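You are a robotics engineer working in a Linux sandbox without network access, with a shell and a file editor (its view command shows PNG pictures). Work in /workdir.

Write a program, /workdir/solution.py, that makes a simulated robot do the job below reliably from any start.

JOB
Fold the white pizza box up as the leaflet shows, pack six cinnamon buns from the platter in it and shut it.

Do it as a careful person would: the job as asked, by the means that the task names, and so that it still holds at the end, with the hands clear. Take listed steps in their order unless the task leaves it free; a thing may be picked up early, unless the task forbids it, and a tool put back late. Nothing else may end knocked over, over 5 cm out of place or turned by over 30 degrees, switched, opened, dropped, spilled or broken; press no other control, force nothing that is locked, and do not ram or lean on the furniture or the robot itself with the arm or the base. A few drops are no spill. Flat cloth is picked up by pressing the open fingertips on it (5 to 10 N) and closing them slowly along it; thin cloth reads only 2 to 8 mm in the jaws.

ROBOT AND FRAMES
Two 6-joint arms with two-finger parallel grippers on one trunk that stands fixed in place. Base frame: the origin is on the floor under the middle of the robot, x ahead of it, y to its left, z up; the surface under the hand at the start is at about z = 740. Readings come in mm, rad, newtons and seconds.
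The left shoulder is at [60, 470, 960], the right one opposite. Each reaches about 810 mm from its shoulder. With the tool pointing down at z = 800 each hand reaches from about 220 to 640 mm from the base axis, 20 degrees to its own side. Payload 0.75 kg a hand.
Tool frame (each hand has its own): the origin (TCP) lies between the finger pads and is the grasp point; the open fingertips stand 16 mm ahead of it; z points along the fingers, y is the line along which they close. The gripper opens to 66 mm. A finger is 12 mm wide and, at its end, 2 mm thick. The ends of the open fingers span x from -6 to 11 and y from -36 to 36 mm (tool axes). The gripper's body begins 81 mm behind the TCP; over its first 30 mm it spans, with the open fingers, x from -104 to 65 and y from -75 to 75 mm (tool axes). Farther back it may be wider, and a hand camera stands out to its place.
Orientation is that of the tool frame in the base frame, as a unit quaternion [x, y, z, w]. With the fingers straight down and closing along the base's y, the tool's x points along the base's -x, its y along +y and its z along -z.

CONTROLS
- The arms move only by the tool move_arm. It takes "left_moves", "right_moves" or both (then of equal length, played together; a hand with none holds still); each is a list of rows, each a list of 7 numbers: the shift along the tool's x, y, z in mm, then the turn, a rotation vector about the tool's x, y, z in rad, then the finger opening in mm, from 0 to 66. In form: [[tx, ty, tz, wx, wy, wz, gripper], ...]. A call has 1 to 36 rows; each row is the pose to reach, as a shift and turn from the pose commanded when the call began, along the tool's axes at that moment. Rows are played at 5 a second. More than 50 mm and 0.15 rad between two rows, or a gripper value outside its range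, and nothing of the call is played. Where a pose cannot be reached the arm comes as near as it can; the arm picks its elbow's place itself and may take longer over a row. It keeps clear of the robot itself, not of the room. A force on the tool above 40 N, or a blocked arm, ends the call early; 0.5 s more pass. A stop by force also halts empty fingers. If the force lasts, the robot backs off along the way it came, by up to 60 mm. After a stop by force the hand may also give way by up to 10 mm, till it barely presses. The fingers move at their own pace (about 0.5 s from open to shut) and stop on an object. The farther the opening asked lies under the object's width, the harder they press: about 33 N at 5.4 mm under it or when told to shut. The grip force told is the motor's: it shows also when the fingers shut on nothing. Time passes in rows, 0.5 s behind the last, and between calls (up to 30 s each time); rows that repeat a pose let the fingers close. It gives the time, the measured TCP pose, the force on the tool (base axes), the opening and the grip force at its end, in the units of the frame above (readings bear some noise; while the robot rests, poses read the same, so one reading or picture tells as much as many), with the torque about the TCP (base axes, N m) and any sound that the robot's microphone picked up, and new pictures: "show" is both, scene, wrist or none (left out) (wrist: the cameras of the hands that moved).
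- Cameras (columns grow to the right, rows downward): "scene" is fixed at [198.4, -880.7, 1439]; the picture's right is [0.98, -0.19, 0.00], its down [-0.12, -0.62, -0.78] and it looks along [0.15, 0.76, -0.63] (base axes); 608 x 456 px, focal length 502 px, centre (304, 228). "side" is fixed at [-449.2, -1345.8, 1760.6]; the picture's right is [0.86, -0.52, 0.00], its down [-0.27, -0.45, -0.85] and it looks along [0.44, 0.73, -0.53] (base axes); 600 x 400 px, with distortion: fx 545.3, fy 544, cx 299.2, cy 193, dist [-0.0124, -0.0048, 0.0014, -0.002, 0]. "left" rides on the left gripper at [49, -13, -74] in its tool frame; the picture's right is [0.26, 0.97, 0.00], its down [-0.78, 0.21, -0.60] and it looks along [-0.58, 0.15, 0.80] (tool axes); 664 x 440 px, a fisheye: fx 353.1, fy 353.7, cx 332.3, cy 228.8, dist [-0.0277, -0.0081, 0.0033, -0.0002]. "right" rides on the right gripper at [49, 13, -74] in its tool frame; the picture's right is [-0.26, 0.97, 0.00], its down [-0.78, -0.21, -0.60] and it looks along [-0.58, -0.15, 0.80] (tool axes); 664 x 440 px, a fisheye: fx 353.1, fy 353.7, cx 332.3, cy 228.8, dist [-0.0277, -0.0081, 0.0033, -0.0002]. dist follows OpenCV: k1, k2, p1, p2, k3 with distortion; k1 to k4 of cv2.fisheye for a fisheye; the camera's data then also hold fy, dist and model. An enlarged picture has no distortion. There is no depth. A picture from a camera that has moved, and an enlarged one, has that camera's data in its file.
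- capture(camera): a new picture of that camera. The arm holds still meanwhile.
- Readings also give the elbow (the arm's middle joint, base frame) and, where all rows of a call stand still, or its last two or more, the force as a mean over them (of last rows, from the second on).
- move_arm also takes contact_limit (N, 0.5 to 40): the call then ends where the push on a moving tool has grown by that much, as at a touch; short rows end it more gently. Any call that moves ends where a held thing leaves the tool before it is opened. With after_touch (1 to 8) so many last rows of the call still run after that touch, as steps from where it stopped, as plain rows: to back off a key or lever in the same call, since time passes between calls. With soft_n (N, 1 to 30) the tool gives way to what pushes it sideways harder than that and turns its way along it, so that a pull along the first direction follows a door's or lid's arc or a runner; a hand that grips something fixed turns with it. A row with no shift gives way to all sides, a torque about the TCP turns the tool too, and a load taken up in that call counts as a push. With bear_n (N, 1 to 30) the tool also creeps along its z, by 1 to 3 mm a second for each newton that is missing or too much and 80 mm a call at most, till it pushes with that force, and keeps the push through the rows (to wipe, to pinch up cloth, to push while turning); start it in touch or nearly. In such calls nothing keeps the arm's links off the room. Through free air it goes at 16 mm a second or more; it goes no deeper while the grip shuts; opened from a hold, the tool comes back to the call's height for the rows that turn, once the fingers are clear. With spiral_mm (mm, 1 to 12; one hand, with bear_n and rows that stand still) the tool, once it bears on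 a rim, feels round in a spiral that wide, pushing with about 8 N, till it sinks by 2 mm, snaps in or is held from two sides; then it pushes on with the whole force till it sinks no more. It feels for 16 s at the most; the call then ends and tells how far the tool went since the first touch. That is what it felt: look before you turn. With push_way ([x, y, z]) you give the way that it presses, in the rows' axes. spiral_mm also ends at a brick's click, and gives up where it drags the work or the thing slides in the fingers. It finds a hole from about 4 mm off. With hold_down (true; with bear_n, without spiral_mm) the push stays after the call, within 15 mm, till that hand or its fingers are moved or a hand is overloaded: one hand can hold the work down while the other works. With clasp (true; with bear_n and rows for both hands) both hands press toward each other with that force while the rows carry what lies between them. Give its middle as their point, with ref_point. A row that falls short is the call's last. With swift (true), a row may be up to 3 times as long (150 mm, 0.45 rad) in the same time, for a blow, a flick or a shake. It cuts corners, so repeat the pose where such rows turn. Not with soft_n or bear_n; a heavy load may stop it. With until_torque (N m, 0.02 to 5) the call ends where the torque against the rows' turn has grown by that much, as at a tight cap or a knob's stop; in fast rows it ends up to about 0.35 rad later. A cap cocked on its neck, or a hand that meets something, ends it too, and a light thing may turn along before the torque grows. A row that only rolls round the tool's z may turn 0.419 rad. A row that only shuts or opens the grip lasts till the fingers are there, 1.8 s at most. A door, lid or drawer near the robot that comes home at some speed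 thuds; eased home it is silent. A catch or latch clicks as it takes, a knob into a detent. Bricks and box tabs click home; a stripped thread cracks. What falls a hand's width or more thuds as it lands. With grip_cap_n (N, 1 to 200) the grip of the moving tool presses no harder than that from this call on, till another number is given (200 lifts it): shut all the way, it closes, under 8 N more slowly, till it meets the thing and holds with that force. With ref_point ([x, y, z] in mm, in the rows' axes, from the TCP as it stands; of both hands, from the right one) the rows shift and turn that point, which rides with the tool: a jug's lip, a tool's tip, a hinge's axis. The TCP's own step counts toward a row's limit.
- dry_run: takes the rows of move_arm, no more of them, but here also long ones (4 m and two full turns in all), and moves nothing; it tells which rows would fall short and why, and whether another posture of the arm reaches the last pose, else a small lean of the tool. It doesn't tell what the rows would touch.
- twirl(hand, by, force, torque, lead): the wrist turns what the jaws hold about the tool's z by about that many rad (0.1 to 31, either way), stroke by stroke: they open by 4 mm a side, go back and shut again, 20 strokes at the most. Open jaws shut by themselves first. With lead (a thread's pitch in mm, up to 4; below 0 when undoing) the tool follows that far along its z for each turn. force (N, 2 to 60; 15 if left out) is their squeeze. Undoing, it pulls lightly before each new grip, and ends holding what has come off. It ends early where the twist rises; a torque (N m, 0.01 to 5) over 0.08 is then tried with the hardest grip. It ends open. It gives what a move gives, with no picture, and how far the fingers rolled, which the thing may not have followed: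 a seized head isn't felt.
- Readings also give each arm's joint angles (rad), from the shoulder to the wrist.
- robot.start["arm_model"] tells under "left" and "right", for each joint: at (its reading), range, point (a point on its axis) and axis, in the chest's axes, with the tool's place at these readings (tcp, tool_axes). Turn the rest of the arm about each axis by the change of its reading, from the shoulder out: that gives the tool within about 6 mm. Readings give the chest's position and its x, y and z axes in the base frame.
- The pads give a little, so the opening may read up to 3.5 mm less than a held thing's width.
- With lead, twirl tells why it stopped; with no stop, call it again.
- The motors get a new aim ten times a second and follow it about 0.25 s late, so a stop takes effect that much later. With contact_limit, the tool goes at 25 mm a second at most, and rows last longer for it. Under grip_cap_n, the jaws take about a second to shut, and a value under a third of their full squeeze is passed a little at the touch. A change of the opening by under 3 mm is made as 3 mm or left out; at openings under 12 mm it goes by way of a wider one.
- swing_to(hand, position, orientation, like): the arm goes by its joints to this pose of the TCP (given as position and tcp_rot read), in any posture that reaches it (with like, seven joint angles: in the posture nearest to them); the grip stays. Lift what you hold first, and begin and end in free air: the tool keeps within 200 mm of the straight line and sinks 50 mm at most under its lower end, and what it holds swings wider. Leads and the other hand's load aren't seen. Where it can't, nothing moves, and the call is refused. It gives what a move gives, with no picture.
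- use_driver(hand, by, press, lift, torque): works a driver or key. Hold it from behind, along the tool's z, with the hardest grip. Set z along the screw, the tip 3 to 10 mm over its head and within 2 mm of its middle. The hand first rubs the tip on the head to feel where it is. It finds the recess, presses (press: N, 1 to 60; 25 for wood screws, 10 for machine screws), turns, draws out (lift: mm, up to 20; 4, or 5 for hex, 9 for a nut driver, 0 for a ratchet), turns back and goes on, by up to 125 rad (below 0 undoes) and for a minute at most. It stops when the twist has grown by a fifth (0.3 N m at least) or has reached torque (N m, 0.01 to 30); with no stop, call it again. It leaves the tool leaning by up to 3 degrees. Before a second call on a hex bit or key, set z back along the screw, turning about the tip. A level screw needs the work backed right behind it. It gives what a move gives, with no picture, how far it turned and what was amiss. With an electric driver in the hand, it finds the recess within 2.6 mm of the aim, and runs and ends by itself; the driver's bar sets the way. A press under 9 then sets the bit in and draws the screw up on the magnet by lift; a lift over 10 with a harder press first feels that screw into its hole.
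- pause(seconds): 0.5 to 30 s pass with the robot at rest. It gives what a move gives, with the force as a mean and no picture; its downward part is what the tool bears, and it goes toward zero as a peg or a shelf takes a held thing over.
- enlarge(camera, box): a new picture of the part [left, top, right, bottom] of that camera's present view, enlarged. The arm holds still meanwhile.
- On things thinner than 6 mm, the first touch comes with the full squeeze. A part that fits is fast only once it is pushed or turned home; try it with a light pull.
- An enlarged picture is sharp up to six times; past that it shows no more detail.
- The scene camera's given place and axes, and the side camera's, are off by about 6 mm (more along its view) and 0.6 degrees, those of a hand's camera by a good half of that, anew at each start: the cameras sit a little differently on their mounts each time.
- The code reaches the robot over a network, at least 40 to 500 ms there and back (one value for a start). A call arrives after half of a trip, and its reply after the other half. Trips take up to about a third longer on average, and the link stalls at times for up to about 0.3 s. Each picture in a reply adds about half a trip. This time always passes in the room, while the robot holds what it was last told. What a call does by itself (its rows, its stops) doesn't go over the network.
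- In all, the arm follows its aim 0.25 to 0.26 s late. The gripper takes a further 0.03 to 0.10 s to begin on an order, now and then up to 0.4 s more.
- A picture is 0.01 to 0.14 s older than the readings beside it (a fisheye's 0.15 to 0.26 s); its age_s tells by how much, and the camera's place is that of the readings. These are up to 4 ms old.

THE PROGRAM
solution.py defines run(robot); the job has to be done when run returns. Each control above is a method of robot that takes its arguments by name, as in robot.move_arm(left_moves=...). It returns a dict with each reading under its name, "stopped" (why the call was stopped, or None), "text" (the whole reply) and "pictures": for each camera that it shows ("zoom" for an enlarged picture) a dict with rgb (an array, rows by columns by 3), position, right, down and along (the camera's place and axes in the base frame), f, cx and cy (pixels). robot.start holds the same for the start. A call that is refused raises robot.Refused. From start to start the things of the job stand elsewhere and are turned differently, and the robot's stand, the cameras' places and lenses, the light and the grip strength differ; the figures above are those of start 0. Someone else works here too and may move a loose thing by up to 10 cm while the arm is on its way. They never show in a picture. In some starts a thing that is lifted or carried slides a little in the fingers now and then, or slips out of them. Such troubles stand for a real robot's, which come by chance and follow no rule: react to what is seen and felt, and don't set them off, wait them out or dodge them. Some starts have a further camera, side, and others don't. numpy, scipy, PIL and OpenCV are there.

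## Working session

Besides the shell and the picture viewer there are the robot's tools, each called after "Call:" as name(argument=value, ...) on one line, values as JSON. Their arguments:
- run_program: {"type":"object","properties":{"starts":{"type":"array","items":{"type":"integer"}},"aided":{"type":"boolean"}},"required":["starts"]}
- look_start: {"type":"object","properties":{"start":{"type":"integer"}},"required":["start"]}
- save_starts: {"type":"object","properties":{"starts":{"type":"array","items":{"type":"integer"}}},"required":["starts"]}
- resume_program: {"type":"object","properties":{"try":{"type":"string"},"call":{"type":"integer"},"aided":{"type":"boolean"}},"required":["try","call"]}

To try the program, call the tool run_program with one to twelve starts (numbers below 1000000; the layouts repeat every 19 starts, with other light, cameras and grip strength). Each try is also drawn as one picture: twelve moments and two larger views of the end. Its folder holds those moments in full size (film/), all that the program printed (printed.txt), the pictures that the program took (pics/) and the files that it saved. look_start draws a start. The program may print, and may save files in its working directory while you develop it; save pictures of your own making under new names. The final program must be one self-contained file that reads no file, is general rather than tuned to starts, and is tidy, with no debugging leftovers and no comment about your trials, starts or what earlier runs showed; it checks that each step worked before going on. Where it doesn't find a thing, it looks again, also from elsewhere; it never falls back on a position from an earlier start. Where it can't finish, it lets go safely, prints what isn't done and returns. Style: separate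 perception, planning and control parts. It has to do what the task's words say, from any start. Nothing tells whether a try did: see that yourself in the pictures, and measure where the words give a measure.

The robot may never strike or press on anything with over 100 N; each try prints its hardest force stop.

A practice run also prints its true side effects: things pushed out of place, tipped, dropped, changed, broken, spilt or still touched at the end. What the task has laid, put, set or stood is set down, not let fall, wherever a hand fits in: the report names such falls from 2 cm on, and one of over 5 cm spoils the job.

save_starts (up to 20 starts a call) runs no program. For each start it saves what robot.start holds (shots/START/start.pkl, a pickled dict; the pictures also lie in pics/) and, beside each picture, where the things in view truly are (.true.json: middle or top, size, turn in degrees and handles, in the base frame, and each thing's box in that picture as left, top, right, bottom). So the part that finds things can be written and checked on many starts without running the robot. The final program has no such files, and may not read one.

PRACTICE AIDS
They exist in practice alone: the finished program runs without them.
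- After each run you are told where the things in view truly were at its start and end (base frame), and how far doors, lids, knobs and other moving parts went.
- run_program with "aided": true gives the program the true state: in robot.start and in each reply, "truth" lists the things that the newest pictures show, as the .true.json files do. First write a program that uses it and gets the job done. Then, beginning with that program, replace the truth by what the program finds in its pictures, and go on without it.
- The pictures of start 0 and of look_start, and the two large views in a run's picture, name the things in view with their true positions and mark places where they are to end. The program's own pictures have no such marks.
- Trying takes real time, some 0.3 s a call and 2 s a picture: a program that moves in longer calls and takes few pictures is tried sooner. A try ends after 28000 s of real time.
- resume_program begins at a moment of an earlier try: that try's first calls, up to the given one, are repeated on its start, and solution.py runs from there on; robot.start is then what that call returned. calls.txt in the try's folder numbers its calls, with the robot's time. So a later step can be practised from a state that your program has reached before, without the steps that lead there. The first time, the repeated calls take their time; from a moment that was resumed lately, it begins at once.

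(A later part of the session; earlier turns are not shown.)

```bash
cd /workdir; cat src/d_control.py src/e_job.py
```

```text
# ======================================================================================
# Control
# ======================================================================================

class Stopped(Exception):
    """A move ended before its last row."""


class Arm:
    """Moves one hand to true poses, allowing for joint offsets, sag and friction."""

    SAG = np.array([0, 2.75, 3.1, 12, 9, 0]) / 1000             # rad per N m of the arm's own weight
    FRICTION = np.array([4.2, 0.5, 0, 3, 2, 6]) / 1000          # rad
    LOAD_FRICTION = np.array([0, 1.75, 2.5, 0, 0, 0]) / 1000    # rad per N m
    STIFFNESS = np.array([130, 215, 210, 80, 130, 30.0])        # N m per rad
    LOAD_TRIM = np.array([50, 40, 28, 25, 25, 20]) / 1000       # rad; about 15 N at the fingertips

    carrying = False

    def __init__(self, robot, side):
        self.robot, self.side, self.kinematics = robot, side, Kinematics(side)
        self.reading, self.opening, self.way = robot.start, OPEN, np.zeros(6)
        self.given_mount = np.linalg.inv(self.read_pose) @ given_place(robot.start["pictures"][side])
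        self.set_calibration(np.zeros(6), self.given_mount)
        self.rest_here()

    def set_calibration(self, offsets, mount):
        self.offsets, self.mount = offsets, mount

    @property
    def read_pose(self):
        return pose(self.reading[f"{self.side}_position"],
                    Rotation.from_quat(self.reading[f"{self.side}_tcp_rot"]).as_matrix())

    @property
    def joints(self):
        return self.kinematics.inverse(self.read_pose)

    @property
    def pose(self):
        return self.kinematics.forward(self.joints + self.offsets)

    @property
    def goal(self):
        return self.kinematics.forward(self.aim + self.offsets)

    @property
    def gap(self):
        return self.reading[f"{self.side}_finger_gap"]

    def rest_here(self):
        """Take the present pose as the goal, and reckon the command that holds the free arm there."""
        self.aim, self.trim = self.joints, np.zeros(6)
        self.command = self.command_for(self.pose, np.zeros(3))

    def command_for(self, target, push):
        """The pose to command so that the hand comes to a true pose and pushes there."""
        joints = self.kinematics.inverse(target) - self.offsets
        moved = abs(joints - self.aim) > 0.0006
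        self.way, self.aim = np.where(moved, np.sign(joints - self.aim), self.way), np.where(moved, joints, self.aim)
        tool, axes, points = self.kinematics.chain(joints)
        torque = np.cross(axes, (carry(tool, [0, 0, TIP_Z]) - points) / 1000) @ push
        weight = self.kinematics.gravity(joints)
        friction = (self.FRICTION + self.LOAD_FRICTION * abs(weight - torque)) * self.way
        return self.kinematics.forward(joints - self.SAG * weight + friction + torque / self.STIFFNESS + self.trim)

    def send(self, rows, **options):
        """Play rows and tell how many are done. Card that slides from between the fingers is no reason to stop."""
        self.reading = self.robot.move_arm(**{f"{self.side}_moves": np.array(rows, float).tolist()}, **options)
        why = self.reading["stopped"]
        if not why:
            return len(rows)
        self.aim, self.command = self.joints, self.read_pose
        if self.carrying or "left the tool" not in why:
            raise Stopped(why)
        row = re.search(r"row (\d+)", why)
        return max(1, int(row[1]) - 1 if row else len(rows) - 1)

    def play(self, poses, grips=None, push=(0, 0, 0), **options):
        """Go through true poses, one to a row, pushing with the given force."""
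        grips = np.clip(np.broadcast_to(self.opening if grips is None else grips, len(poses)), 0, OPEN)
        steps = [(self.command_for(target, force), grip)
                 for target, grip, force in zip(poses, grips, np.broadcast_to(push, (len(poses), 3)))]
        while steps:
            starts = [self.command] + [command for command, _ in steps]
            steps = [(step, grip) for start, (command, grip) in zip(starts, steps)
                     for step in poses_between(start, command, 48, 0.145)]
            rows = [[*twist_between(self.command, step), grip] for step, grip in steps[:36]]
            self.command, self.opening = steps[len(rows) - 1]
            steps = steps[self.send(rows, **options):]
        self.aim = self.kinematics.inverse(poses[-1]) - self.offsets

    def move(self, target, grip=None, step=30, turn=0.1, **options):
        self.play(poses_between(self.goal, target, step, turn) + [target], grip, **options)

    def travel(self, target, grip=None, step=44, **options):
        """A long move through free air: the TCP goes straight, while the joints pick the way to turn."""
        start, joints = self.goal, self.kinematics.inverse(target) - self.offsets
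        path = [self.kinematics.forward(self.aim + share * (joints - self.aim) + self.offsets)
                for share in np.linspace(0, 1, 21)]
        turn = sum(np.linalg.norm(twist_between(a, b)[3:]) for a, b in zip(path, path[1:]))
        count = int(max(np.linalg.norm(target[:3, 3] - start[:3, 3]) / step, turn / 0.13)) + 1
        poses = [pose(start[:3, 3] + share * (target[:3, 3] - start[:3, 3]),
                      self.kinematics.forward(self.aim + share * (joints - self.aim) + self.offsets)[:3, :3])
                 for share in np.arange(1, count + 1) / count]
        self.play(poses + [target], grip, **options)
        miss = np.linalg.norm(self.pose[:3, 3] - target[:3, 3])
        if miss > 3:
            self.rest_here()
        if miss > 8:
            self.move(target)

    def grip(self, opening, **options):
        self.opening = opening
        self.send([[0, 0, 0, 0, 0, 0, opening]], **options)

    def error(self):
        twist = twist_between(self.goal, self.pose)
        return max(np.linalg.norm(twist[:3]), 140 * np.linalg.norm(twist[3:]))

    def settle(self, tolerance=0.8, limit=0.006, tries=3):
        """Trim the command until the hand is where it should be."""
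        for _ in range(tries):
            if self.error() < tolerance:
                return
            error = self.aim - self.joints
            error[abs(error) < 0.0008] = 0
            self.trim = np.clip(self.trim + error * np.where(np.sign(error) == self.way, 0.9, 0.5), -limit, limit)
            self.way = np.where(error != 0, np.sign(error), self.way)
            self.play([self.goal] * 2)

    def follow(self, poses, grips, tolerance=3):
        """Go through poses against a load that yields, pushing harder where the hand lags."""
        for target, grip in zip(poses, grips):
            self.play([target], grip)
            self.settle(tolerance, self.LOAD_TRIM, 2)

    def capture(self):
        """A picture of the hand's camera, and the joint readings that go with it."""
        data = self.robot.capture(camera=self.side)["pictures"][self.side]
        return data, self.kinematics.inverse(given_place(data) @ np.linalg.inv(self.given_mount))

    def picture(self, data=None, joints=None):
        if data is None:
            data, joints = self.capture()
        tool = self.kinematics.forward(joints + self.offsets)
        return Picture(data, tool @ self.mount, finger_hulls(tool, self.gap))


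PRESS = (0, 0, -20)


def touch_down(arm, tool, opening, tolerance=0.8, **options):
    """Come down from above to a pose on the card and press there."""
    arm.move(raised(tool, 4), opening, step=28, **options)
    arm.settle(tolerance)
    arm.play([raised(tool, 1.5), tool, tool, tool], push=[(0, 0, 0)] * 2 + [PRESS] * 2)


def lift_clear(arm, height=CLEAR):
    """Raise the hand straight up until its fingertips are clear of the box."""
    arm.move(raised(arm.goal, max(0, TABLE + height + TIP_Z - arm.goal[2, 3])), step=36)
    if arm.error() > 6:
        arm.rest_here()


def drag(arm, frame, shift):
    """Slide the box over the table under the pressing fingertips."""
    start, lag = frame @ DRAG, 7
    arm.travel(raised(start, CLEAR), OPEN)
    arm.move(start)
    arm.play([start] * 2, push=(0, 0, -12))
    arm.move(pose([*(shift + lag * unit(shift)), 0]) @ start, step=10, push=(0, 0, -12))


def slide_by_side(arm, side, frame, goal):
    """Take a standing side between the fingers and slide the box to another place."""
    arm.travel(raised(frame @ handle(side), CLEAR - 24), 56)
    arm.move(frame @ handle(side))
    arm.grip(0, grip_cap_n=18)
    try:
        arm.move(goal @ handle(side), step=14, turn=0.05)
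    finally:
        arm.grip(56)


def square_side(arm, side, frame):
    """Stand a side upright between the fingers; its crease's friction then keeps most of that."""
    arm.travel(raised(frame @ handle(side), CLEAR - 24), 56)
    arm.move(frame @ handle(side))
    arm.grip(0, grip_cap_n=12)
    arm.grip(44)


class Pinch:
    """One go at a crease: the hand rocks about the fingertip that presses beside it, and the other lifts the flap."""

    def __init__(self, arm, frame, crease, box):
        self.arm, self.frame, self.crease = arm, frame, crease
        self.angle, self.overhang = crease.angle(box), crease.overhang(box)
        self.flat, self.folds_over = self.angle < 14, self.angle > 50 and crease.overfold is not None
        if self.folds_over:
            self.inset = min(crease.length - 5, 61 - self.overhang)
        else:
            self.inset = min(crease.insets[not self.flat], 62 - self.overhang)
        self.tilt = -np.degrees(2.7 / (self.inset + crease.length)) if self.flat else -2.0
        self.gap = min(OPEN, self.inset + self.overhang + 6)

    def hand(self, tilt, gap):
        return self.frame @ self.crease.hand(self.inset, tilt, gap)

    def rock(self, *stages, squeeze=None, **options):
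        """Each stage is (tilt, gap, most degrees to a row). The fingers answer sooner than the arm, so they wait a row."""
        rows = [(self.tilt, self.gap)]
        for tilt, gap, pace in stages:
            count = int(np.ceil(max(1, abs(tilt - rows[-1][0]) / pace, abs(gap - rows[-1][1]) / 5)))
            rows += list(np.linspace(rows[-1], (tilt, gap), count + 1)[1:])
        self.tilt, self.gap = rows[-1]
        grips = [gap for _, gap in rows] if squeeze is None else squeeze
        self.arm.play([self.hand(*row) for row in rows[1:] + rows[-1:]], grips, PRESS, **options)

    def raise_flap(self):
        span = self.inset + self.overhang
        squeeze = span - 24 if self.flat else 0
        self.rock((self.tilt, span + 0.5, 1), grip_cap_n=12 if self.flat else 8)
        if self.flat:
            self.arm.grip(squeeze)
            gap = self.arm.gap
            if gap > squeeze + 6:
                self.rock((1, gap, 0.7), (6, gap, 1.2), (16, gap, 2), squeeze=squeeze)
        else:
            self.rock((self.tilt, span - 2.5, 1), (self.tilt, span - 2.5, 1), squeeze=squeeze)
            self.rock((16, self.arm.gap, 3), squeeze=squeeze)
        for tilt in (28, 41, min(self.crease.tilt, 54 if self.angle < 28 else 48)):
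            if self.arm.gap < (max(self.gap - 8, squeeze + 4) if squeeze else 5):
                return
            self.rock((tilt, self.arm.gap, 3), squeeze=squeeze)

    def fold_over(self):
        slope, tilt = 180 - self.crease.overfold, 42
        gap = (self.inset * sin(slope) + CARD / 2) / sin(slope + tilt)
        self.rock((20, min(self.gap, self.inset + 12), 6), (tilt, gap, 6), grip_cap_n=25)
        if self.crease.pressed and self.inset > 38:
            lift = np.array([2, 5, 8, 8, 8, 4, 0])
            self.arm.play([self.frame @ self.crease.hand(self.inset - k * cos(tilt), tilt, gap - k, k * 0.3) for k in lift],
                          gap - lift, np.outer(1 + lift / 11, PRESS))

    def let_go(self):
        self.tilt, self.gap = self.crease.tilt_of(np.linalg.inv(self.frame) @ self.arm.pose), self.arm.gap
        self.rock((max(self.tilt - 8, -1.5), min(OPEN, self.gap + 6), 6), (-1.5, OPEN, 7))

    def run(self):
        touch_down(self.arm, self.hand(self.tilt, self.gap), self.gap)
        with contextlib.suppress(Stopped):
            self.fold_over() if self.folds_over else self.raise_flap()
        self.let_go()


def sweep_ear(arm, frame, ear):
    start, opening = ear.hand(ear.SWEEP[0])
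    arm.travel(raised(frame @ start, CLEAR), opening, grip_cap_n=25)
    touch_down(arm, frame @ start, opening, 1.5)
    poses, openings = zip(*ear.path())
    arm.play([frame @ tool for tool in poses], openings, PRESS)


def hold_down(arm, tool):
    """Press the closed fingertips on the card, and stay so."""
    arm.travel(raised(tool, CLEAR), 0, grip_cap_n=20)
    arm.move(tool)
    arm.play([tool] * 2, push=PRESS)


def hold_front_wall(arm, frame):
    """Lay the closed fingers across the front wall and press it down, and stay so."""
    arm.travel(raised(frame @ ON_RIDGE, 45), 0, grip_cap_n=20)
    arm.move(frame @ ON_RIDGE, step=15)
    arm.play([frame @ ON_RIDGE] * 2, push=PRESS)


def sweep_back_ear(arm, frame, ear):
    start = frame @ ear.hand(-35)
    arm.travel(raised(start, CLEAR - ear.HEIGHT), 0, grip_cap_n=20)
    arm.move(start)
    arm.play([frame @ tool for tool in ear.path()])


# ======================================================================================
# The job
# ======================================================================================

PARKED = {"left": pose([300, 280, 1040], DOWN), "right": pose([310, -540, 1040], DOWN)}


class Job:
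    def __init__(self, robot):
        self.robot, self.left, self.right = robot, Arm(robot, "left"), Arm(robot, "right")
        self.box, self.frame, self.room = Box(0, 0, 0), None, None

    # ---- Looking

    def park(self, arm):
        lift_clear(arm, 200)
        arm.travel(PARKED[arm.side], OPEN)

    def stand_by(self, arm):
        lift_clear(arm)
        arm.travel(pose([300, 150, 930], rot_z(-30) @ DOWN))

    def fixed_pictures(self):
        for camera in ("scene", "side"):
            if camera in self.robot.start["pictures"]:
                yield Picture(self.robot.capture(camera=camera)["pictures"][camera])

    def survey(self):
        """Find the blank, calibrate both arms on it, and map what else stands on the table."""
        self.park(self.left)
        for attempt in range(4):
            pictures = itertools.chain(self.fixed_pictures(), [self.right.picture()])
            self.box = max((find_blank(picture, self.box) for picture in pictures), key=lambda found: found[1])[0]
            shots = {arm: [] for arm in (self.left, self.right)}
            for arm, other in ((self.right, self.left), (self.left, self.right)):
                for view in calibration_views(arm, self.box):
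                    arm.travel(view, OPEN)
                    shots[arm].append(arm.capture())
                self.park(arm)
            if self.calibrate_on(shots):
                pictures = [arm.picture(*shot) for arm in shots for shot in shots[arm]]
                self.room = Room(standing_things(pictures, self.box), self.look_for_platter())
                return
        raise Failed("the flat blank was not found")

    def calibrate_on(self, shots):
        sightings = []
        for arm in shots:
            for data, joints in shots[arm]:
                picture = arm.picture(data, joints)
                covariance = sight_blank(picture, self.box)
                if covariance is not None:
                    sightings.append((arm, joints, np.linalg.inv(self.box.frame) @ picture.place, covariance))
        if any(sum(sighting[0] is arm for sighting in sightings) < 4 for arm in shots):
            return False
        fingers = {arm: sight_fingers([data for data, _ in shots[arm]], arm.given_mount, arm.gap) for arm in shots}
        self.box, misfits = calibrate(list(shots), sightings, fingers, self.box)
        self.frame = self.box.frame
        return misfits.max() < 4

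    def look_for_platter(self):
        for x, y in ((300, 130), (380, 130), (320, 240), (330, 30)):
            self.left.travel(pose([x, y, 1030], DOWN), OPEN)
            platter = find_platter(self.left.picture())
            if platter is not None:
                return platter
        raise Failed("the platter was not found")

    def hover(self, arm, spot=(0, -20, 0), yaw=None, height=290):
        """Bring a hand's camera over a spot of the box."""
        yaw = (90 if arm is self.right else -60) if yaw is None else yaw
        lift_clear(arm)
        arm.travel(view_pose(arm, carry(self.box.frame, spot), rot_z(yaw) @ DOWN, height, 14), OPEN)

    def look(self, arm, worked=()):
        """Bring the box up to date from where the hand is; failing that, search for it from farther off."""
        found = track_box(arm.picture(), self.box, worked)
        spot = self.box.moved(0, 0, 0).corners(worked or ["base"]).mean(0) * [0.7, 0.7, 0]
        for yaw, height in ((None, 300), (0, 360), (40 if arm is self.right else -90, 340)):
            if found is None:
                self.hover(arm, spot, yaw, height)
                picture = arm.picture()
                found = (track_box(picture, self.box, worked, 40, 12)
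                         or track_box(picture, find_blank(picture, self.box)[0], worked, 40, 12))
        if found is None:
            raise Failed("the box was lost from sight")
        self.box, self.frame = found

    # ---- Placing the box

    @contextlib.contextmanager
    def working(self, arm):
        """However a move at the box ends, the hand comes clear of it."""
        with contextlib.suppress(Stopped):
            yield
        lift_clear(arm)

    def make_room(self, hands):
        """Slide the box until the hands' poses are within reach and clear of everything. True if it was moved."""
        later = [(self.right, tool) for hand in ("left", "right") for tool in Ear(hand, "front").key_poses()]
        for attempt in range(5):
            if self.room.margin(self.box, hands) > 5:
                break
            movers = [(None, DRAG)] + [(side, handle(side)) for side in ("left side", "right side")
                                       if self.box.angles[side] > 60
                                       and self.room.margin(self.box, [(self.right, handle(side))]) > -3]
            options = [(*self.room.best_place(self.box, hands, (self.right, tool), bool(side), later), side)
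                       for side, tool in movers]
            goal, _, side = max(options, key=lambda option: option[1] + 3 * bool(option[2]))
            shift = np.array([goal.x - self.box.x, goal.y - self.box.y])
            if np.linalg.norm(shift) < 4 and abs(goal.yaw - self.box.yaw) < 2:
                break
            with self.working(self.right):
                if side:
                    slide_by_side(self.right, side, self.frame, goal.frame)
                else:
                    drag(self.right, self.frame, shift)
            self.box = goal
            self.hover(self.right)
            self.look(self.right)
        if self.room.margin(self.box, hands) < -12:
            raise Failed("there is no room to work on the box")
        return attempt > 0

    # ---- Folding

    def fold(self, crease):
        """Work a crease until its flap stays up."""
        arm, folded_over, hovering = self.right, 0, False
        for _ in range(9):
            if self.make_room([(arm, tool) for tool in crease.key_poses()]) or not hovering:
                arm.travel(self.frame @ crease.hand(7, 0, OPEN, CLEAR), OPEN)
                self.look(arm)
            pinch = Pinch(arm, self.frame, crease, self.box)
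            with self.working(arm):
                arm.travel(raised(pinch.hand(pinch.tilt, pinch.gap), 75), pinch.gap)
                pinch.run()
            self.look(arm, [crease.name])
            folded_over, hovering = folded_over + pinch.folds_over, True
            if crease.angle(self.box) > crease.goal - 3 * max(0, folded_over - 1):
                return
        raise Failed(f"the {crease.name} would not stay up")

    def roomiest_first(self, parts):
        return sorted(parts, key=lambda part: -self.room.margin(self.box, [(self.right, tool) for tool in part.key_poses()]))

    def fold_sides(self):
        for side in self.roomiest_first(SIDES):
            self.fold(side)

    def fold_back_ears(self):
        for ear in self.roomiest_first([BackEar("right"), BackEar("left")]):
            for _ in range(3):
                self.make_room([(self.left, ear.HOLD)] + [(self.right, tool) for tool in ear.key_poses()])
                self.hover(self.right, (0, -60, 0), 0)
                self.look(self.right)
                with self.working(self.left), self.working(self.right):
                    hold_down(self.left, self.frame @ ear.HOLD)
                    sweep_back_ear(self.right, self.frame, ear)
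                self.stand_by(self.left)
                self.box = self.box.bent({ear.name: 88.0})
                self.hover(self.right, (0, -60, 0), 0)
                self.look(self.right, [ear.name])
                if self.box.angles[ear.name] > 83:
                    break
            else:
                raise Failed(f"the {ear.name} would not stay in")

    def fold_ears(self, end):
        arm = self.right
        for ear in self.roomiest_first([Ear("right", end), Ear("left", end)]):
            for _ in range(4):
                self.make_room([(arm, tool) for tool in ear.key_poses()])
                self.hover(arm, ear.middle, 0, 230)
                self.look(arm)
                with self.working(arm):
                    sweep_ear(arm, self.frame, ear)
                self.hover(arm, ear.middle, 0, 230)
                self.look(arm, [ear.name])
                if self.box.angles[ear.name] > 72:
                    break
            else:
                raise Failed(f"the {ear.name} would not stay in")
```

```bash
cd /workdir; cat dev/h.py; cat dev/y.py; cat solution.py; cat dev/M dev/L
```

```text
"""dev harness: logging proxy + checkpoints around final.py"""
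import sys,pickle,time,traceback,os
sys.path.insert(0,'/workdir/dev')
import final
from final import *
np.set_printoptions(suppress=True,precision=1,linewidth=170)
LOG=open('log.txt','w')
def log(*a): print(*a,file=LOG,flush=True)
def short(n): return ''.join(w[0] for w in n.split())
def angles(r):
    o=[]
    for t in r.get('truth') or []:
        n=t['name']
        if n=='white pizza box': o.append('[%.0f %.0f %.0f %.0f t%s]'%(*t['centre'],(t['yaw']%360)-180,t['tilt']))
        elif 'now' in t and abs(t['now'])>1.5: o.append('%s %.0f'%(short(n[16:]),t['now']))
    return ' '.join(o[:1]+sorted(o[1:]))
def show(b): return None if b is None else '[%.1f %.1f %.1f] '%(b.x,b.y,b.yaw)+' '.join(sorted('%s %.0f'%(short(n),a) for n,a in b.angles.items() if abs(a)>1.5))
class Proxy:
    verbose=False
    def __init__(s,robot,n=0):
        s._r=robot;s.n=n;s.start=robot.start;s.Refused=robot.Refused;s.last=robot.start;s.known={};s.note(robot.start)
    def note(s,r):
        s.last=r; s.t=r.get('t',getattr(s,'t',0))
        for t in r.get('truth') or []:
            if t['name']=='white pizza box': s.known['box']=t
            elif 'now' in t: s.known[t['name'][16:]]=t['now']
    def truth(s):
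        t=s.known['box']; return Box(t['centre'][0],t['centre'][1],t['yaw']%360-180,{h:s.known.get(h,0.) for h in HINGES})
    def __getattr__(s,k):
        f=getattr(s._r,k)
        def g(**kw):
            s.n+=1; r=f(**kw); s.note(r)
            snd=[l for l in r['text'].split('\n') if 'ound' in l or 'heard' in l]
            if k=='move_arm' and (s.verbose or r['stopped'] or snd):
                h='left' if 'left_moves' in kw else 'right'
                log('  .',s.n,h[0],'t%.0f'%r['t'],'F%.0f,%.0f,%.0f'%tuple(r[h+'_force']),'g',r[h+'_finger_gap'],r[h+'_grasp_force'],(r['stopped'] or '')[:100],snd or '',angles(r))
            return r
        return g
def tips(A):
    T=A.pose;g=A.gap/2
    return 'h%.1f,%.1f'%tuple((T@[TIP_X,y,16,1])[2]-740 for y in (-g,g))
def st(A,tag=''):
    r=A.reading; log(tag,A.side[0],'t%.0f'%r['t'],'e%.0f,%.0f,%.0f'%tuple(A.pose[:3,3]-A.goal[:3,3]),'F%.0f,%.0f,%.0f'%tuple(r[A.side+'_force']),'g',A.gap,r[A.side+'_grasp_force'],angles(r))
SC={}
def zoom(robot,X,half=110,cam='scene'):
    if cam not in SC: SC[cam]=robot.capture(camera=cam)['pictures'][cam]
    p=SC[cam]
    d=np.array(X)-p['position']; z=d@p['along']; q=np.array([p['f']*(d@p['right'])/z+p['cx'],p['f']*(d@p['down'])/z+p['cy']]); w=half*p['f']/z
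    H,W=p['rgb'].shape[:2]; q=np.clip(q,[w,w*.75],[W-w,H-w*.75])
    r=robot.enlarge(camera=cam,box=[int(q[0]-w),int(q[1]-w*.75),int(q[0]+w),int(q[1]+w*.75)]); log('   zoom',angles(r)); return r
class P(pickle.Pickler):
    def persistent_id(s,o): return 'robot' if isinstance(o,Proxy) else None
def stages(robot,init,L,stop=None):
    t=robot.start.get('t',0); robot=Proxy(robot)
    key=lambda r:'/workdir/dev/ck/%.1f_%.1f_%.1f.pkl'%(r['t'],r['right_position'][0],r['left_position'][0])
    if t>0.5:
        import glob; num=lambda f:np.array(f.split('/')[-1][:-4].split('_'),float); f=min(glob.glob('/workdir/dev/ck/*_*.pkl'),key=lambda f:abs(num(f)-num(key(robot.start)))@[3,1,1])
        u=pickle.Unpickler(open(f,'rb')); u.persistent_load=lambda _:robot
        J,robot.n,robot.known,last=u.load(); i=[n for n,_ in L].index(last)+1
    else: J=init(robot); i=0
    for name,f in L[i:]:
        log('==',name); t0=time.time()
        try: f(J)
        except Exception:
            log(''.join(traceback.format_exc().splitlines(True)[-7:])); zoom(robot,robot.truth().frame[:3,3],220); return
        r=robot.pause(seconds=0.5)
        P(open(key(r),'wb')).dump((J,robot.n,robot.known,name)); log('CKPT',name,'call',robot.n,'t%.0f'%r['t'],'real %.0f'%(time.time()-t0),angles(r))
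        if name==stop: break
def spy():
    """log what the job sees beside the truth"""
    def wrap(cls,name,after=None,before=None):
        f=getattr(cls,name)
        def g(*a,**k):
            if before: before(*a,**k)
            r=f(*a,**k)
            if after: after(r,*a,**k)
            return r
        setattr(cls,name,g)
    def looked(r,J,arm,*a,**k):
        T=J.robot.truth(); b=J.box; seen={t['name'][16:] for t in J.robot.last.get('truth') or []}
        d=' '.join('%s %.0f/%.0f'%(short(n),b.angles[n],T.angles[n]) for n in HINGES if n in seen and (abs(b.angles[n]-T.angles[n])>3.5 or (a and n in a[0])))
        log('look',J.robot.n,arm.side[0],'t%.0f'%J.robot.t,'[%.0f %.0f %.0f] d%.0f,%.0f,%.0f'%(T.x,T.y,T.yaw,b.x-T.x,b.y-T.y,b.yaw-T.yaw),'z%.1f a%.1f,%.1f'%(J.frame[2,3]-740,*np.degrees(J.frame[2,:2])),d)
        if hasattr(final,'_last'): pickle.dump(final._last+(T,),open('look%03d.pkl'%J.robot.n,'wb'))
    wrap(Job,'look',looked)
    def tb(r,picture,box,*a):
        final._last=(picture.data,picture.place,picture.fingers,box,a)
        if r is None: log('   LOST'); pickle.dump(final._last+(None,),open('lost%d.pkl'%(time.time()%1e5),'wb'))
    wrap(final,'track_box',tb)
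    def pic(r,s,data,place=None,fingers=()): s.data=data; s.fingers=fingers
    wrap(Picture,'__init__',pic)
    wrap(final,'drag',before=lambda arm,f,sh:log('drag',sh))
    wrap(final,'slide_by_side',before=lambda arm,side,f,g:log('slide',side,g[:2,3],'%.0f'%np.degrees(np.arctan2(g[1,0],g[0,0]))))
    wrap(final,'touch_down',lambda r,arm,*a,**k:log('   down','e%.1f,%.1f,%.1f'%tuple(arm.pose[:3,3]-arm.goal[:3,3]),'F%.0f'%arm.reading[arm.side+'_force'][2],tips(arm)))
    wrap(Pinch,'let_go',before=lambda s:log('   top tilt %.0f g %.0f'%(s.tilt,s.arm.gap),' '.join('%s %.0f'%(short(n),s.arm.robot.known.get(n,-99)) for n in [s.crease.name])))
    rh=Arm.rest_here
    def rest(s):
        if hasattr(s,'aim'): log('   rezero',s.side[0],'%.0f,%.0f,%.0f'%tuple(s.pose[:3,3]-s.goal[:3,3]))
        rh(s)
    Arm.rest_here=rest
    pl=Arm.play
    def play(s,poses,grips=None,push=(0,0,0),**k):
        pl(s,poses,grips,push,**k)
        if np.shape(push)==(7,3): st(s,'   pressed')
    Arm.play=play
    wrap(final,'calibrate',lambda r,arms,*a:log('cal',show(r[0]),r[1],*[np.degrees(A.offsets) for A in arms]))
from h import *
def vh(J,A):
    F=np.linalg.inv(J.robot.truth().frame)@A.pose; return ' '.join('(%.0f,%.0f)'%tuple(carry(F,[TIP_X,k*A.gap/2,TIP_Z])[1:]) for k in (-1,1))
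def side(J): zoom(J.robot,carry(J.box.frame,[0,-30,70]),230)
def flaps(J): pass
def lift(J):
    R,L=J.right,J.left; J.robot.verbose=False
    J.make_room([(L,ON_RIDGE),(R,Lid.by_flap(0)),(R,Lid.by_flap(65)),(R,Lid.from_behind(15))]); J.hover(R,(0,-120,0),0); J.look(R)
    hold_front_wall(L,J.frame); st(L,'hold '+vh(J,L))
    F=J.frame
    R.travel(raised(F@Lid.by_flap(0),80),44); R.move(F@Lid.by_flap(0)); R.grip(0,grip_cap_n=10); st(R,'grip')
    for a in (5,25,45):
        R.play([F@Lid.by_flap(a+k) for k in (0,5,10,15,20)]); st(R,'lift')
    side(J); R.play([F@Lid.by_flap(a) for a in range(60,24,-7)]); st(R,'back')
    R.grip(30); st(R,'open'); R.move(R.goal@pose([0,0,-40]),OPEN); st(R,'off'); side(J)
    J.box=J.box.bent({'lid':3.,'back wall':20.}); J.hover(R,(0,-150,0),0,380); J.look(R,['back wall']); log(show(J.box))
def sweep(J,top):
    R=J.right; F=J.frame; a0=J.box.angles['back wall']+.75*J.box.angles['lid']-7
    T=F@Lid.from_behind(a0)
    R.travel(raised(T@pose([0,0,-70]),70),OPEN); R.move(T@pose([0,0,-70])); R.move(T); st(R,'under')
    P=np.arange(a0,top+1,5)
    for k in range(0,len(P),6):
        R.play([F@Lid.from_behind(a) for a in P[k:k+6]]); st(R,'%.0f'%P[k:k+6][-1])
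def wall(J):
    R=J.right; F=J.frame; sweep(J,125); side(J)
    R.play([F@Lid.from_behind(a) for a in range(120,39,-8)]); st(R,'back'); R.move(R.goal@pose([0,0,-70])); lift_clear(R,260); side(J)
    J.box=J.box.bent({'lid':10.,'back wall':40.}); J.hover(R,(0,-150,0),0,400); J.look(R,['back wall']); log(show(J.box))
def shut(J):
    R,L=J.right,J.left; F=J.frame; sweep(J,135); side(J)
    L.move(F@pose([0,4,10])@ON_RIDGE,step=5); st(L,'L up'); L.move(F@pose([0,90,50])@ON_RIDGE); st(L,'L off')
    R.play([F@Lid.from_behind(a) for a in (140,145,150,155,155)]); st(R,'155 '+vh(J,R))
    p,g=Lid.tucking(66,102); R.move(F@p@pose([0,(OPEN-g)/2,0]),OPEN); st(R,'pre '+vh(J,R))
    R.play([F@p@pose([0,(k-g)/2,0]) for k in np.linspace(OPEN,g,6)],[OPEN,*np.linspace(OPEN,g,5)]); R.play([F@p],g); st(R,'tuck '+vh(J,R)); side(J)
    for a in (70,74,78):
        p,g=Lid.tucking(a,102); R.play([F@p]*2,g); st(R,'t%d '%a+vh(J,R))
    side(J)
def down(J):
    R=J.right; F=J.frame; J.robot.verbose=True
    R.move(F@Lid.hand(Lid.point(90,79,130,-1.4),-6,0,-R.gap/2)); st(R,'upright')
    for a in (83,86,89):
        R.play([F@Lid.hand(Lid.point(90,a,130,-1.4),-6,0,-R.gap/2)]*2)
    R.play([R.goal]*3,push=(0,0,-8)); st(R,'down'); side(J)
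    R.move(raised(R.goal,12),step=2); st(R,'ease')
    lift_clear(R,150); J.robot.pause(seconds=3); side(J)
def peek(J):
    R,L=J.right,J.left; F=J.frame
    J.robot.enlarge(camera='left',box=[230,170,470,330])
    if 'side' in J.robot.start['pictures'] or True:
        with contextlib.suppress(Exception): zoom(J.robot,carry(F,[0,85,50]),50,'side')
    L.play([L.pose]*3); st(L,'eased '+vh(J,L)); J.robot.enlarge(camera='left',box=[230,170,470,330])
    L.move(raised(L.goal,8)); st(L,'up '+vh(J,L)); J.robot.enlarge(camera='left',box=[230,170,470,330])
    L.move(L.goal@pose([0,0,-15])); st(L,'back '+vh(J,L)); J.robot.enlarge(camera='left',box=[230,170,470,330])
def onlid(a,along=128,lean=-8): return Lid.hand(Lid.point(90,a,along,-1.4),lean)
def shut(J):
    R,L=J.right,J.left; F=J.frame
    H=tool_pose(np.eye(4),[0,71,56],rot_x(-48)@DOWN); L.move(F@H,push=(0,0,-14),turn=.04); st(L,'hold '+vh(J,L))
    sweep(J,122)
    G=np.linspace(OPEN,0,8)
    R.play([F@Lid.hand(Lid.point(90,32,134,-1.4),0,0,-g/2) for g in G[1:]]+[F@Lid.hand(Lid.point(90,32,134,-1.4),0)],G); st(R,'closed')
    R.play([F@onlid(a) for a in (36,41,46,51,56,60,60)]); st(R,'60 '+vh(J,R)); side(J)
    for a in (64,68,72,76,80):
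        R.play([F@onlid(a-2),F@onlid(a),F@onlid(a)]); st(R,'%d '%a+vh(J,R))
        if a==72: zoom(J.robot,carry(F,[0,70,70]),140,'side')
    side(J)
    L.move(F@pose([0,14,4])@H,step=4); L.move(F@pose([0,90,50])@H); st(L,'L off')
def down(J):
    R=J.right; F=J.frame; J.robot.verbose=True
    for a in (83,86,89):
        R.play([F@onlid(a)]*2)
    R.play([F@onlid(90)]*3,push=(0,0,-8)); st(R,'down '+vh(J,R)); side(J)
    R.move(raised(R.goal,12),step=2); st(R,'ease')
    R.move(raised(R.goal,30),step=4); st(R,'ease')
    lift_clear(R,190); J.robot.pause(seconds=3); side(J)
def sweep(J,top,gap=OPEN,below=3):
    R=J.right; F=J.frame; a0=J.box.angles['back wall']+.75*J.box.angles['lid']-below
    T=F@Lid.from_behind(a0,gap)
    R.travel(raised(T@pose([0,0,-60]),60),gap); R.move(T@pose([0,0,-60])); R.move(T); st(R,'under')
    P=np.r_[np.arange(a0,top,5),top]
    for k in range(0,len(P),8):
        R.play([F@Lid.from_behind(a,gap) for a in P[k:k+8]]); st(R,'%.0f'%P[k:k+8][-1])
def shut(J):
    R,L=J.right,J.left; F=J.frame
    H=tool_pose(np.eye(4),[0,70,56],rot_x(-50)@DOWN); L.move(raised(L.goal,10)); L.move(raised(F@H,8)); L.move(F@H); L.play([F@H]*2,push=PRESS); st(L,'hold '+vh(J,L))
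    sweep(J,150,0,8); side(J)
    for a in (154,158,162,166,170):
        R.play([F@Lid.from_behind(a+k,0) for k in (-2,0,0)]); st(R,'%d '%a+vh(J,R))
        if a==162: zoom(J.robot,carry(F,[0,70,70]),140,'side')
    side(J)
    L.move(raised(F@H,6)); L.move(F@pose([0,14,8])@H,step=4); L.move(F@pose([0,90,50])@H); st(L,'L off')
def down(J):
    R=J.right; F=J.frame; J.robot.verbose=True
    for a in (173,176,179):
        R.play([F@Lid.from_behind(a,0)]*2)
    R.play([F@Lid.from_behind(180,0)]*3,push=(0,0,-8)); st(R,'down '+vh(J,R)); side(J)
    R.move(raised(R.goal,12),step=2); st(R,'ease')
    R.move(raised(R.goal,30),step=4); st(R,'ease')
    lift_clear(R,190); J.robot.pause(seconds=3); side(J)
def shut(J):
    R,L=J.right,J.left; F=J.frame
    sweep(J,150,0,8); st(R,vh(J,R))
    L.move(raised(F@ON_RIDGE,8)); st(L,'up'); 
    v,h=Lid.point(90,60,162+32*cos(106),32*sin(106))
    L.play([F@Lid.hand(p,55) for p in ((90,68),(112,80),(118,h),(118,h))]); st(L,'before '+vh(J,L))
    L.move(F@Lid.at_flap(60,106),step=8); st(L,'tuck '+vh(J,L)); zoom(J.robot,carry(F,[0,70,70]),140,'side')
    for a in (65,70,75,79,82):
        R.play([F@Lid.from_behind(90+a,0)]*2); st(R,'%d '%a+vh(J,R)); L.play([F@Lid.at_flap(a,106)]*2); st(L,'   '+vh(J,L))
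    zoom(J.robot,carry(F,[0,70,70]),140,'side')
    L.move(F@pose([0,40,4])@Lid.at_flap(82,106),step=8); L.move(F@pose([0,90,50])@ON_RIDGE); st(L,'L off')
def down(J):
    R=J.right; F=J.frame; J.robot.verbose=True
    for a in (175,178):
        R.play([F@Lid.from_behind(a,0)]*2)
    R.play([F@Lid.from_behind(180,0)]*3,push=(0,0,-10)); st(R,'down '+vh(J,R)); side(J)
    R.move(raised(R.goal,8),step=2); st(R,'ease')
    R.move(raised(R.goal,20),step=4); st(R,'ease')
    lift_clear(R,190); J.robot.pause(seconds=3); side(J)
import sys; sys.path.insert(0,'/workdir/dev')
from y import *
spy()
def run(robot): stages(robot,Job,[('wall',wall),('shut',shut),('down',down)])
#!/bin/bash
/workdir/dev/L ${1:-80} | sed -E 's/fw (89|90) //; s/iw 9[0-9] //; s/[lr]fe (89|90) //g; s/ wt 8[0-9]( |$)/ /; s/[lr]s (89|90) ?//g; s/wt 90\/8[0-9]//; s/iw 90\/9[0-9]//' | grep -v '^ *[~^]*$' | grep -v '^  File\|^    [a-z]'
#!/bin/bash
cd /workdir; d=$(ls -d runs/* | tail -1); echo $d; tail -n ${1:-100} $d/log.txt | grep -v '^end' | grep -v '^   tilt' | sed -E "s/ \| (${2:-zzz}) -?[0-9]+//g" | cut -c1-150
```

```bash
cd /workdir; grep -n "^def \|^class " dev/x.py src/b_perception.py; wc -l src/* dev/x.py
```

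```text
dev/x.py:2:def hold(J):
dev/x.py:8:def vh(J,A):
dev/x.py:10:def front(J): zoom(J.robot,carry(J.box.frame,[0,80,30]),150)
dev/x.py:11:def follow(J,P,tag):
dev/x.py:15:def raising(J):
dev/x.py:18:def rolling(J):
dev/x.py:22:def release(J):
dev/x.py:24:def overtest(J):
dev/x.py:34:def square(J):
dev/x.py:39:def zero(J):
dev/x.py:41:def rocktest(J):
dev/x.py:66:def ridge(J):
dev/x.py:73:def square2(J):
dev/x.py:82:def rolling2(J):
dev/x.py:88:def seat(J):
dev/x.py:94:def seat(J):
dev/x.py:104:def seat(J):
dev/x.py:118:def seat(J):
dev/x.py:134:def tuck(J):
dev/x.py:141:def seat(J):
dev/x.py:155:def seat2(J):
dev/x.py:165:def release(J):
dev/x.py:167:def fine(J,tag=''):
dev/x.py:169:def tab(J,u=-56): zoom(J.robot,carry(J.robot.truth().frame,[u,79,12]),45)
dev/x.py:170:def seat2(J):
dev/x.py:187:def seat2(J):
dev/x.py:197:def release(J):
dev/x.py:199:def seat2(J):
dev/x.py:215:def release(J):
dev/x.py:217:def seat2(J):
dev/x.py:233:def ltruth(J): J.box=J.box.bent({**RollOver.LOCKED})
dev/x.py:235:def fixture(J):
dev/x.py:237:def bears(J):
dev/x.py:250:def flaps(J):
dev/x.py:253:def bench(J):
dev/x.py:269:def bears2(J):
dev/x.py:271:def flaps(J):
dev/x.py:275:def lidpt(bw,lid,along,off):
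dev/x.py:279:def vhand(p,lean,finger=0,u=0): return tool_pose(np.eye(4),[u,*p],rot_x(-lean)@DOWN,finger)
dev/x.py:280:def side(J): zoom(J.robot,carry(J.box.frame,[0,-30,70]),230)
dev/x.py:281:def backwall(J):
dev/x.py:290:def shut(J):
src/b_perception.py:10:def given_place(picture):
src/b_perception.py:15:class Picture:
src/b_perception.py:74:def pixel_normals(picture, points, tangents, toward):
src/b_perception.py:82:class Edges:
src/b_perception.py:128:def fit_edges(picture, box, hinges, spread, reaches):
src/b_perception.py:162:def search_place(picture, box, names, shift, turn, count=8):
src/b_perception.py:178:def search_angle(picture, box, hinge):
src/b_perception.py:194:def track_box(picture, box, worked=(), shift=20, turn=5):
src/b_perception.py:220:def card_likeness(rgb):
src/b_perception.py:228:def find_blank(picture, box):
src/b_perception.py:244:def sight_blank(picture, box):
src/b_perception.py:258:def finger_edges(gap):
src/b_perception.py:271:def finger_hulls(tool, gap):
src/b_perception.py:279:def sight_fingers(pictures, mount, gap):
src/b_perception.py:297:def calibrate(arms, sightings, fingers, box):
src/b_perception.py:328:def standing_things(pictures, box):
src/b_perception.py:349:def platter_mask(grid, place, margin=0.0):
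src/b_perception.py:354:def find_platter(picture):
src/b_perception.py:378:def find_buns(picture, floor, centre, reach):
  297 src/a_geometry.py
  403 src/b_perception.py
  279 src/c_planning.py
  287 src/d_control.py
  185 src/e_job.py
  311 dev/x.py
 1762 total
```

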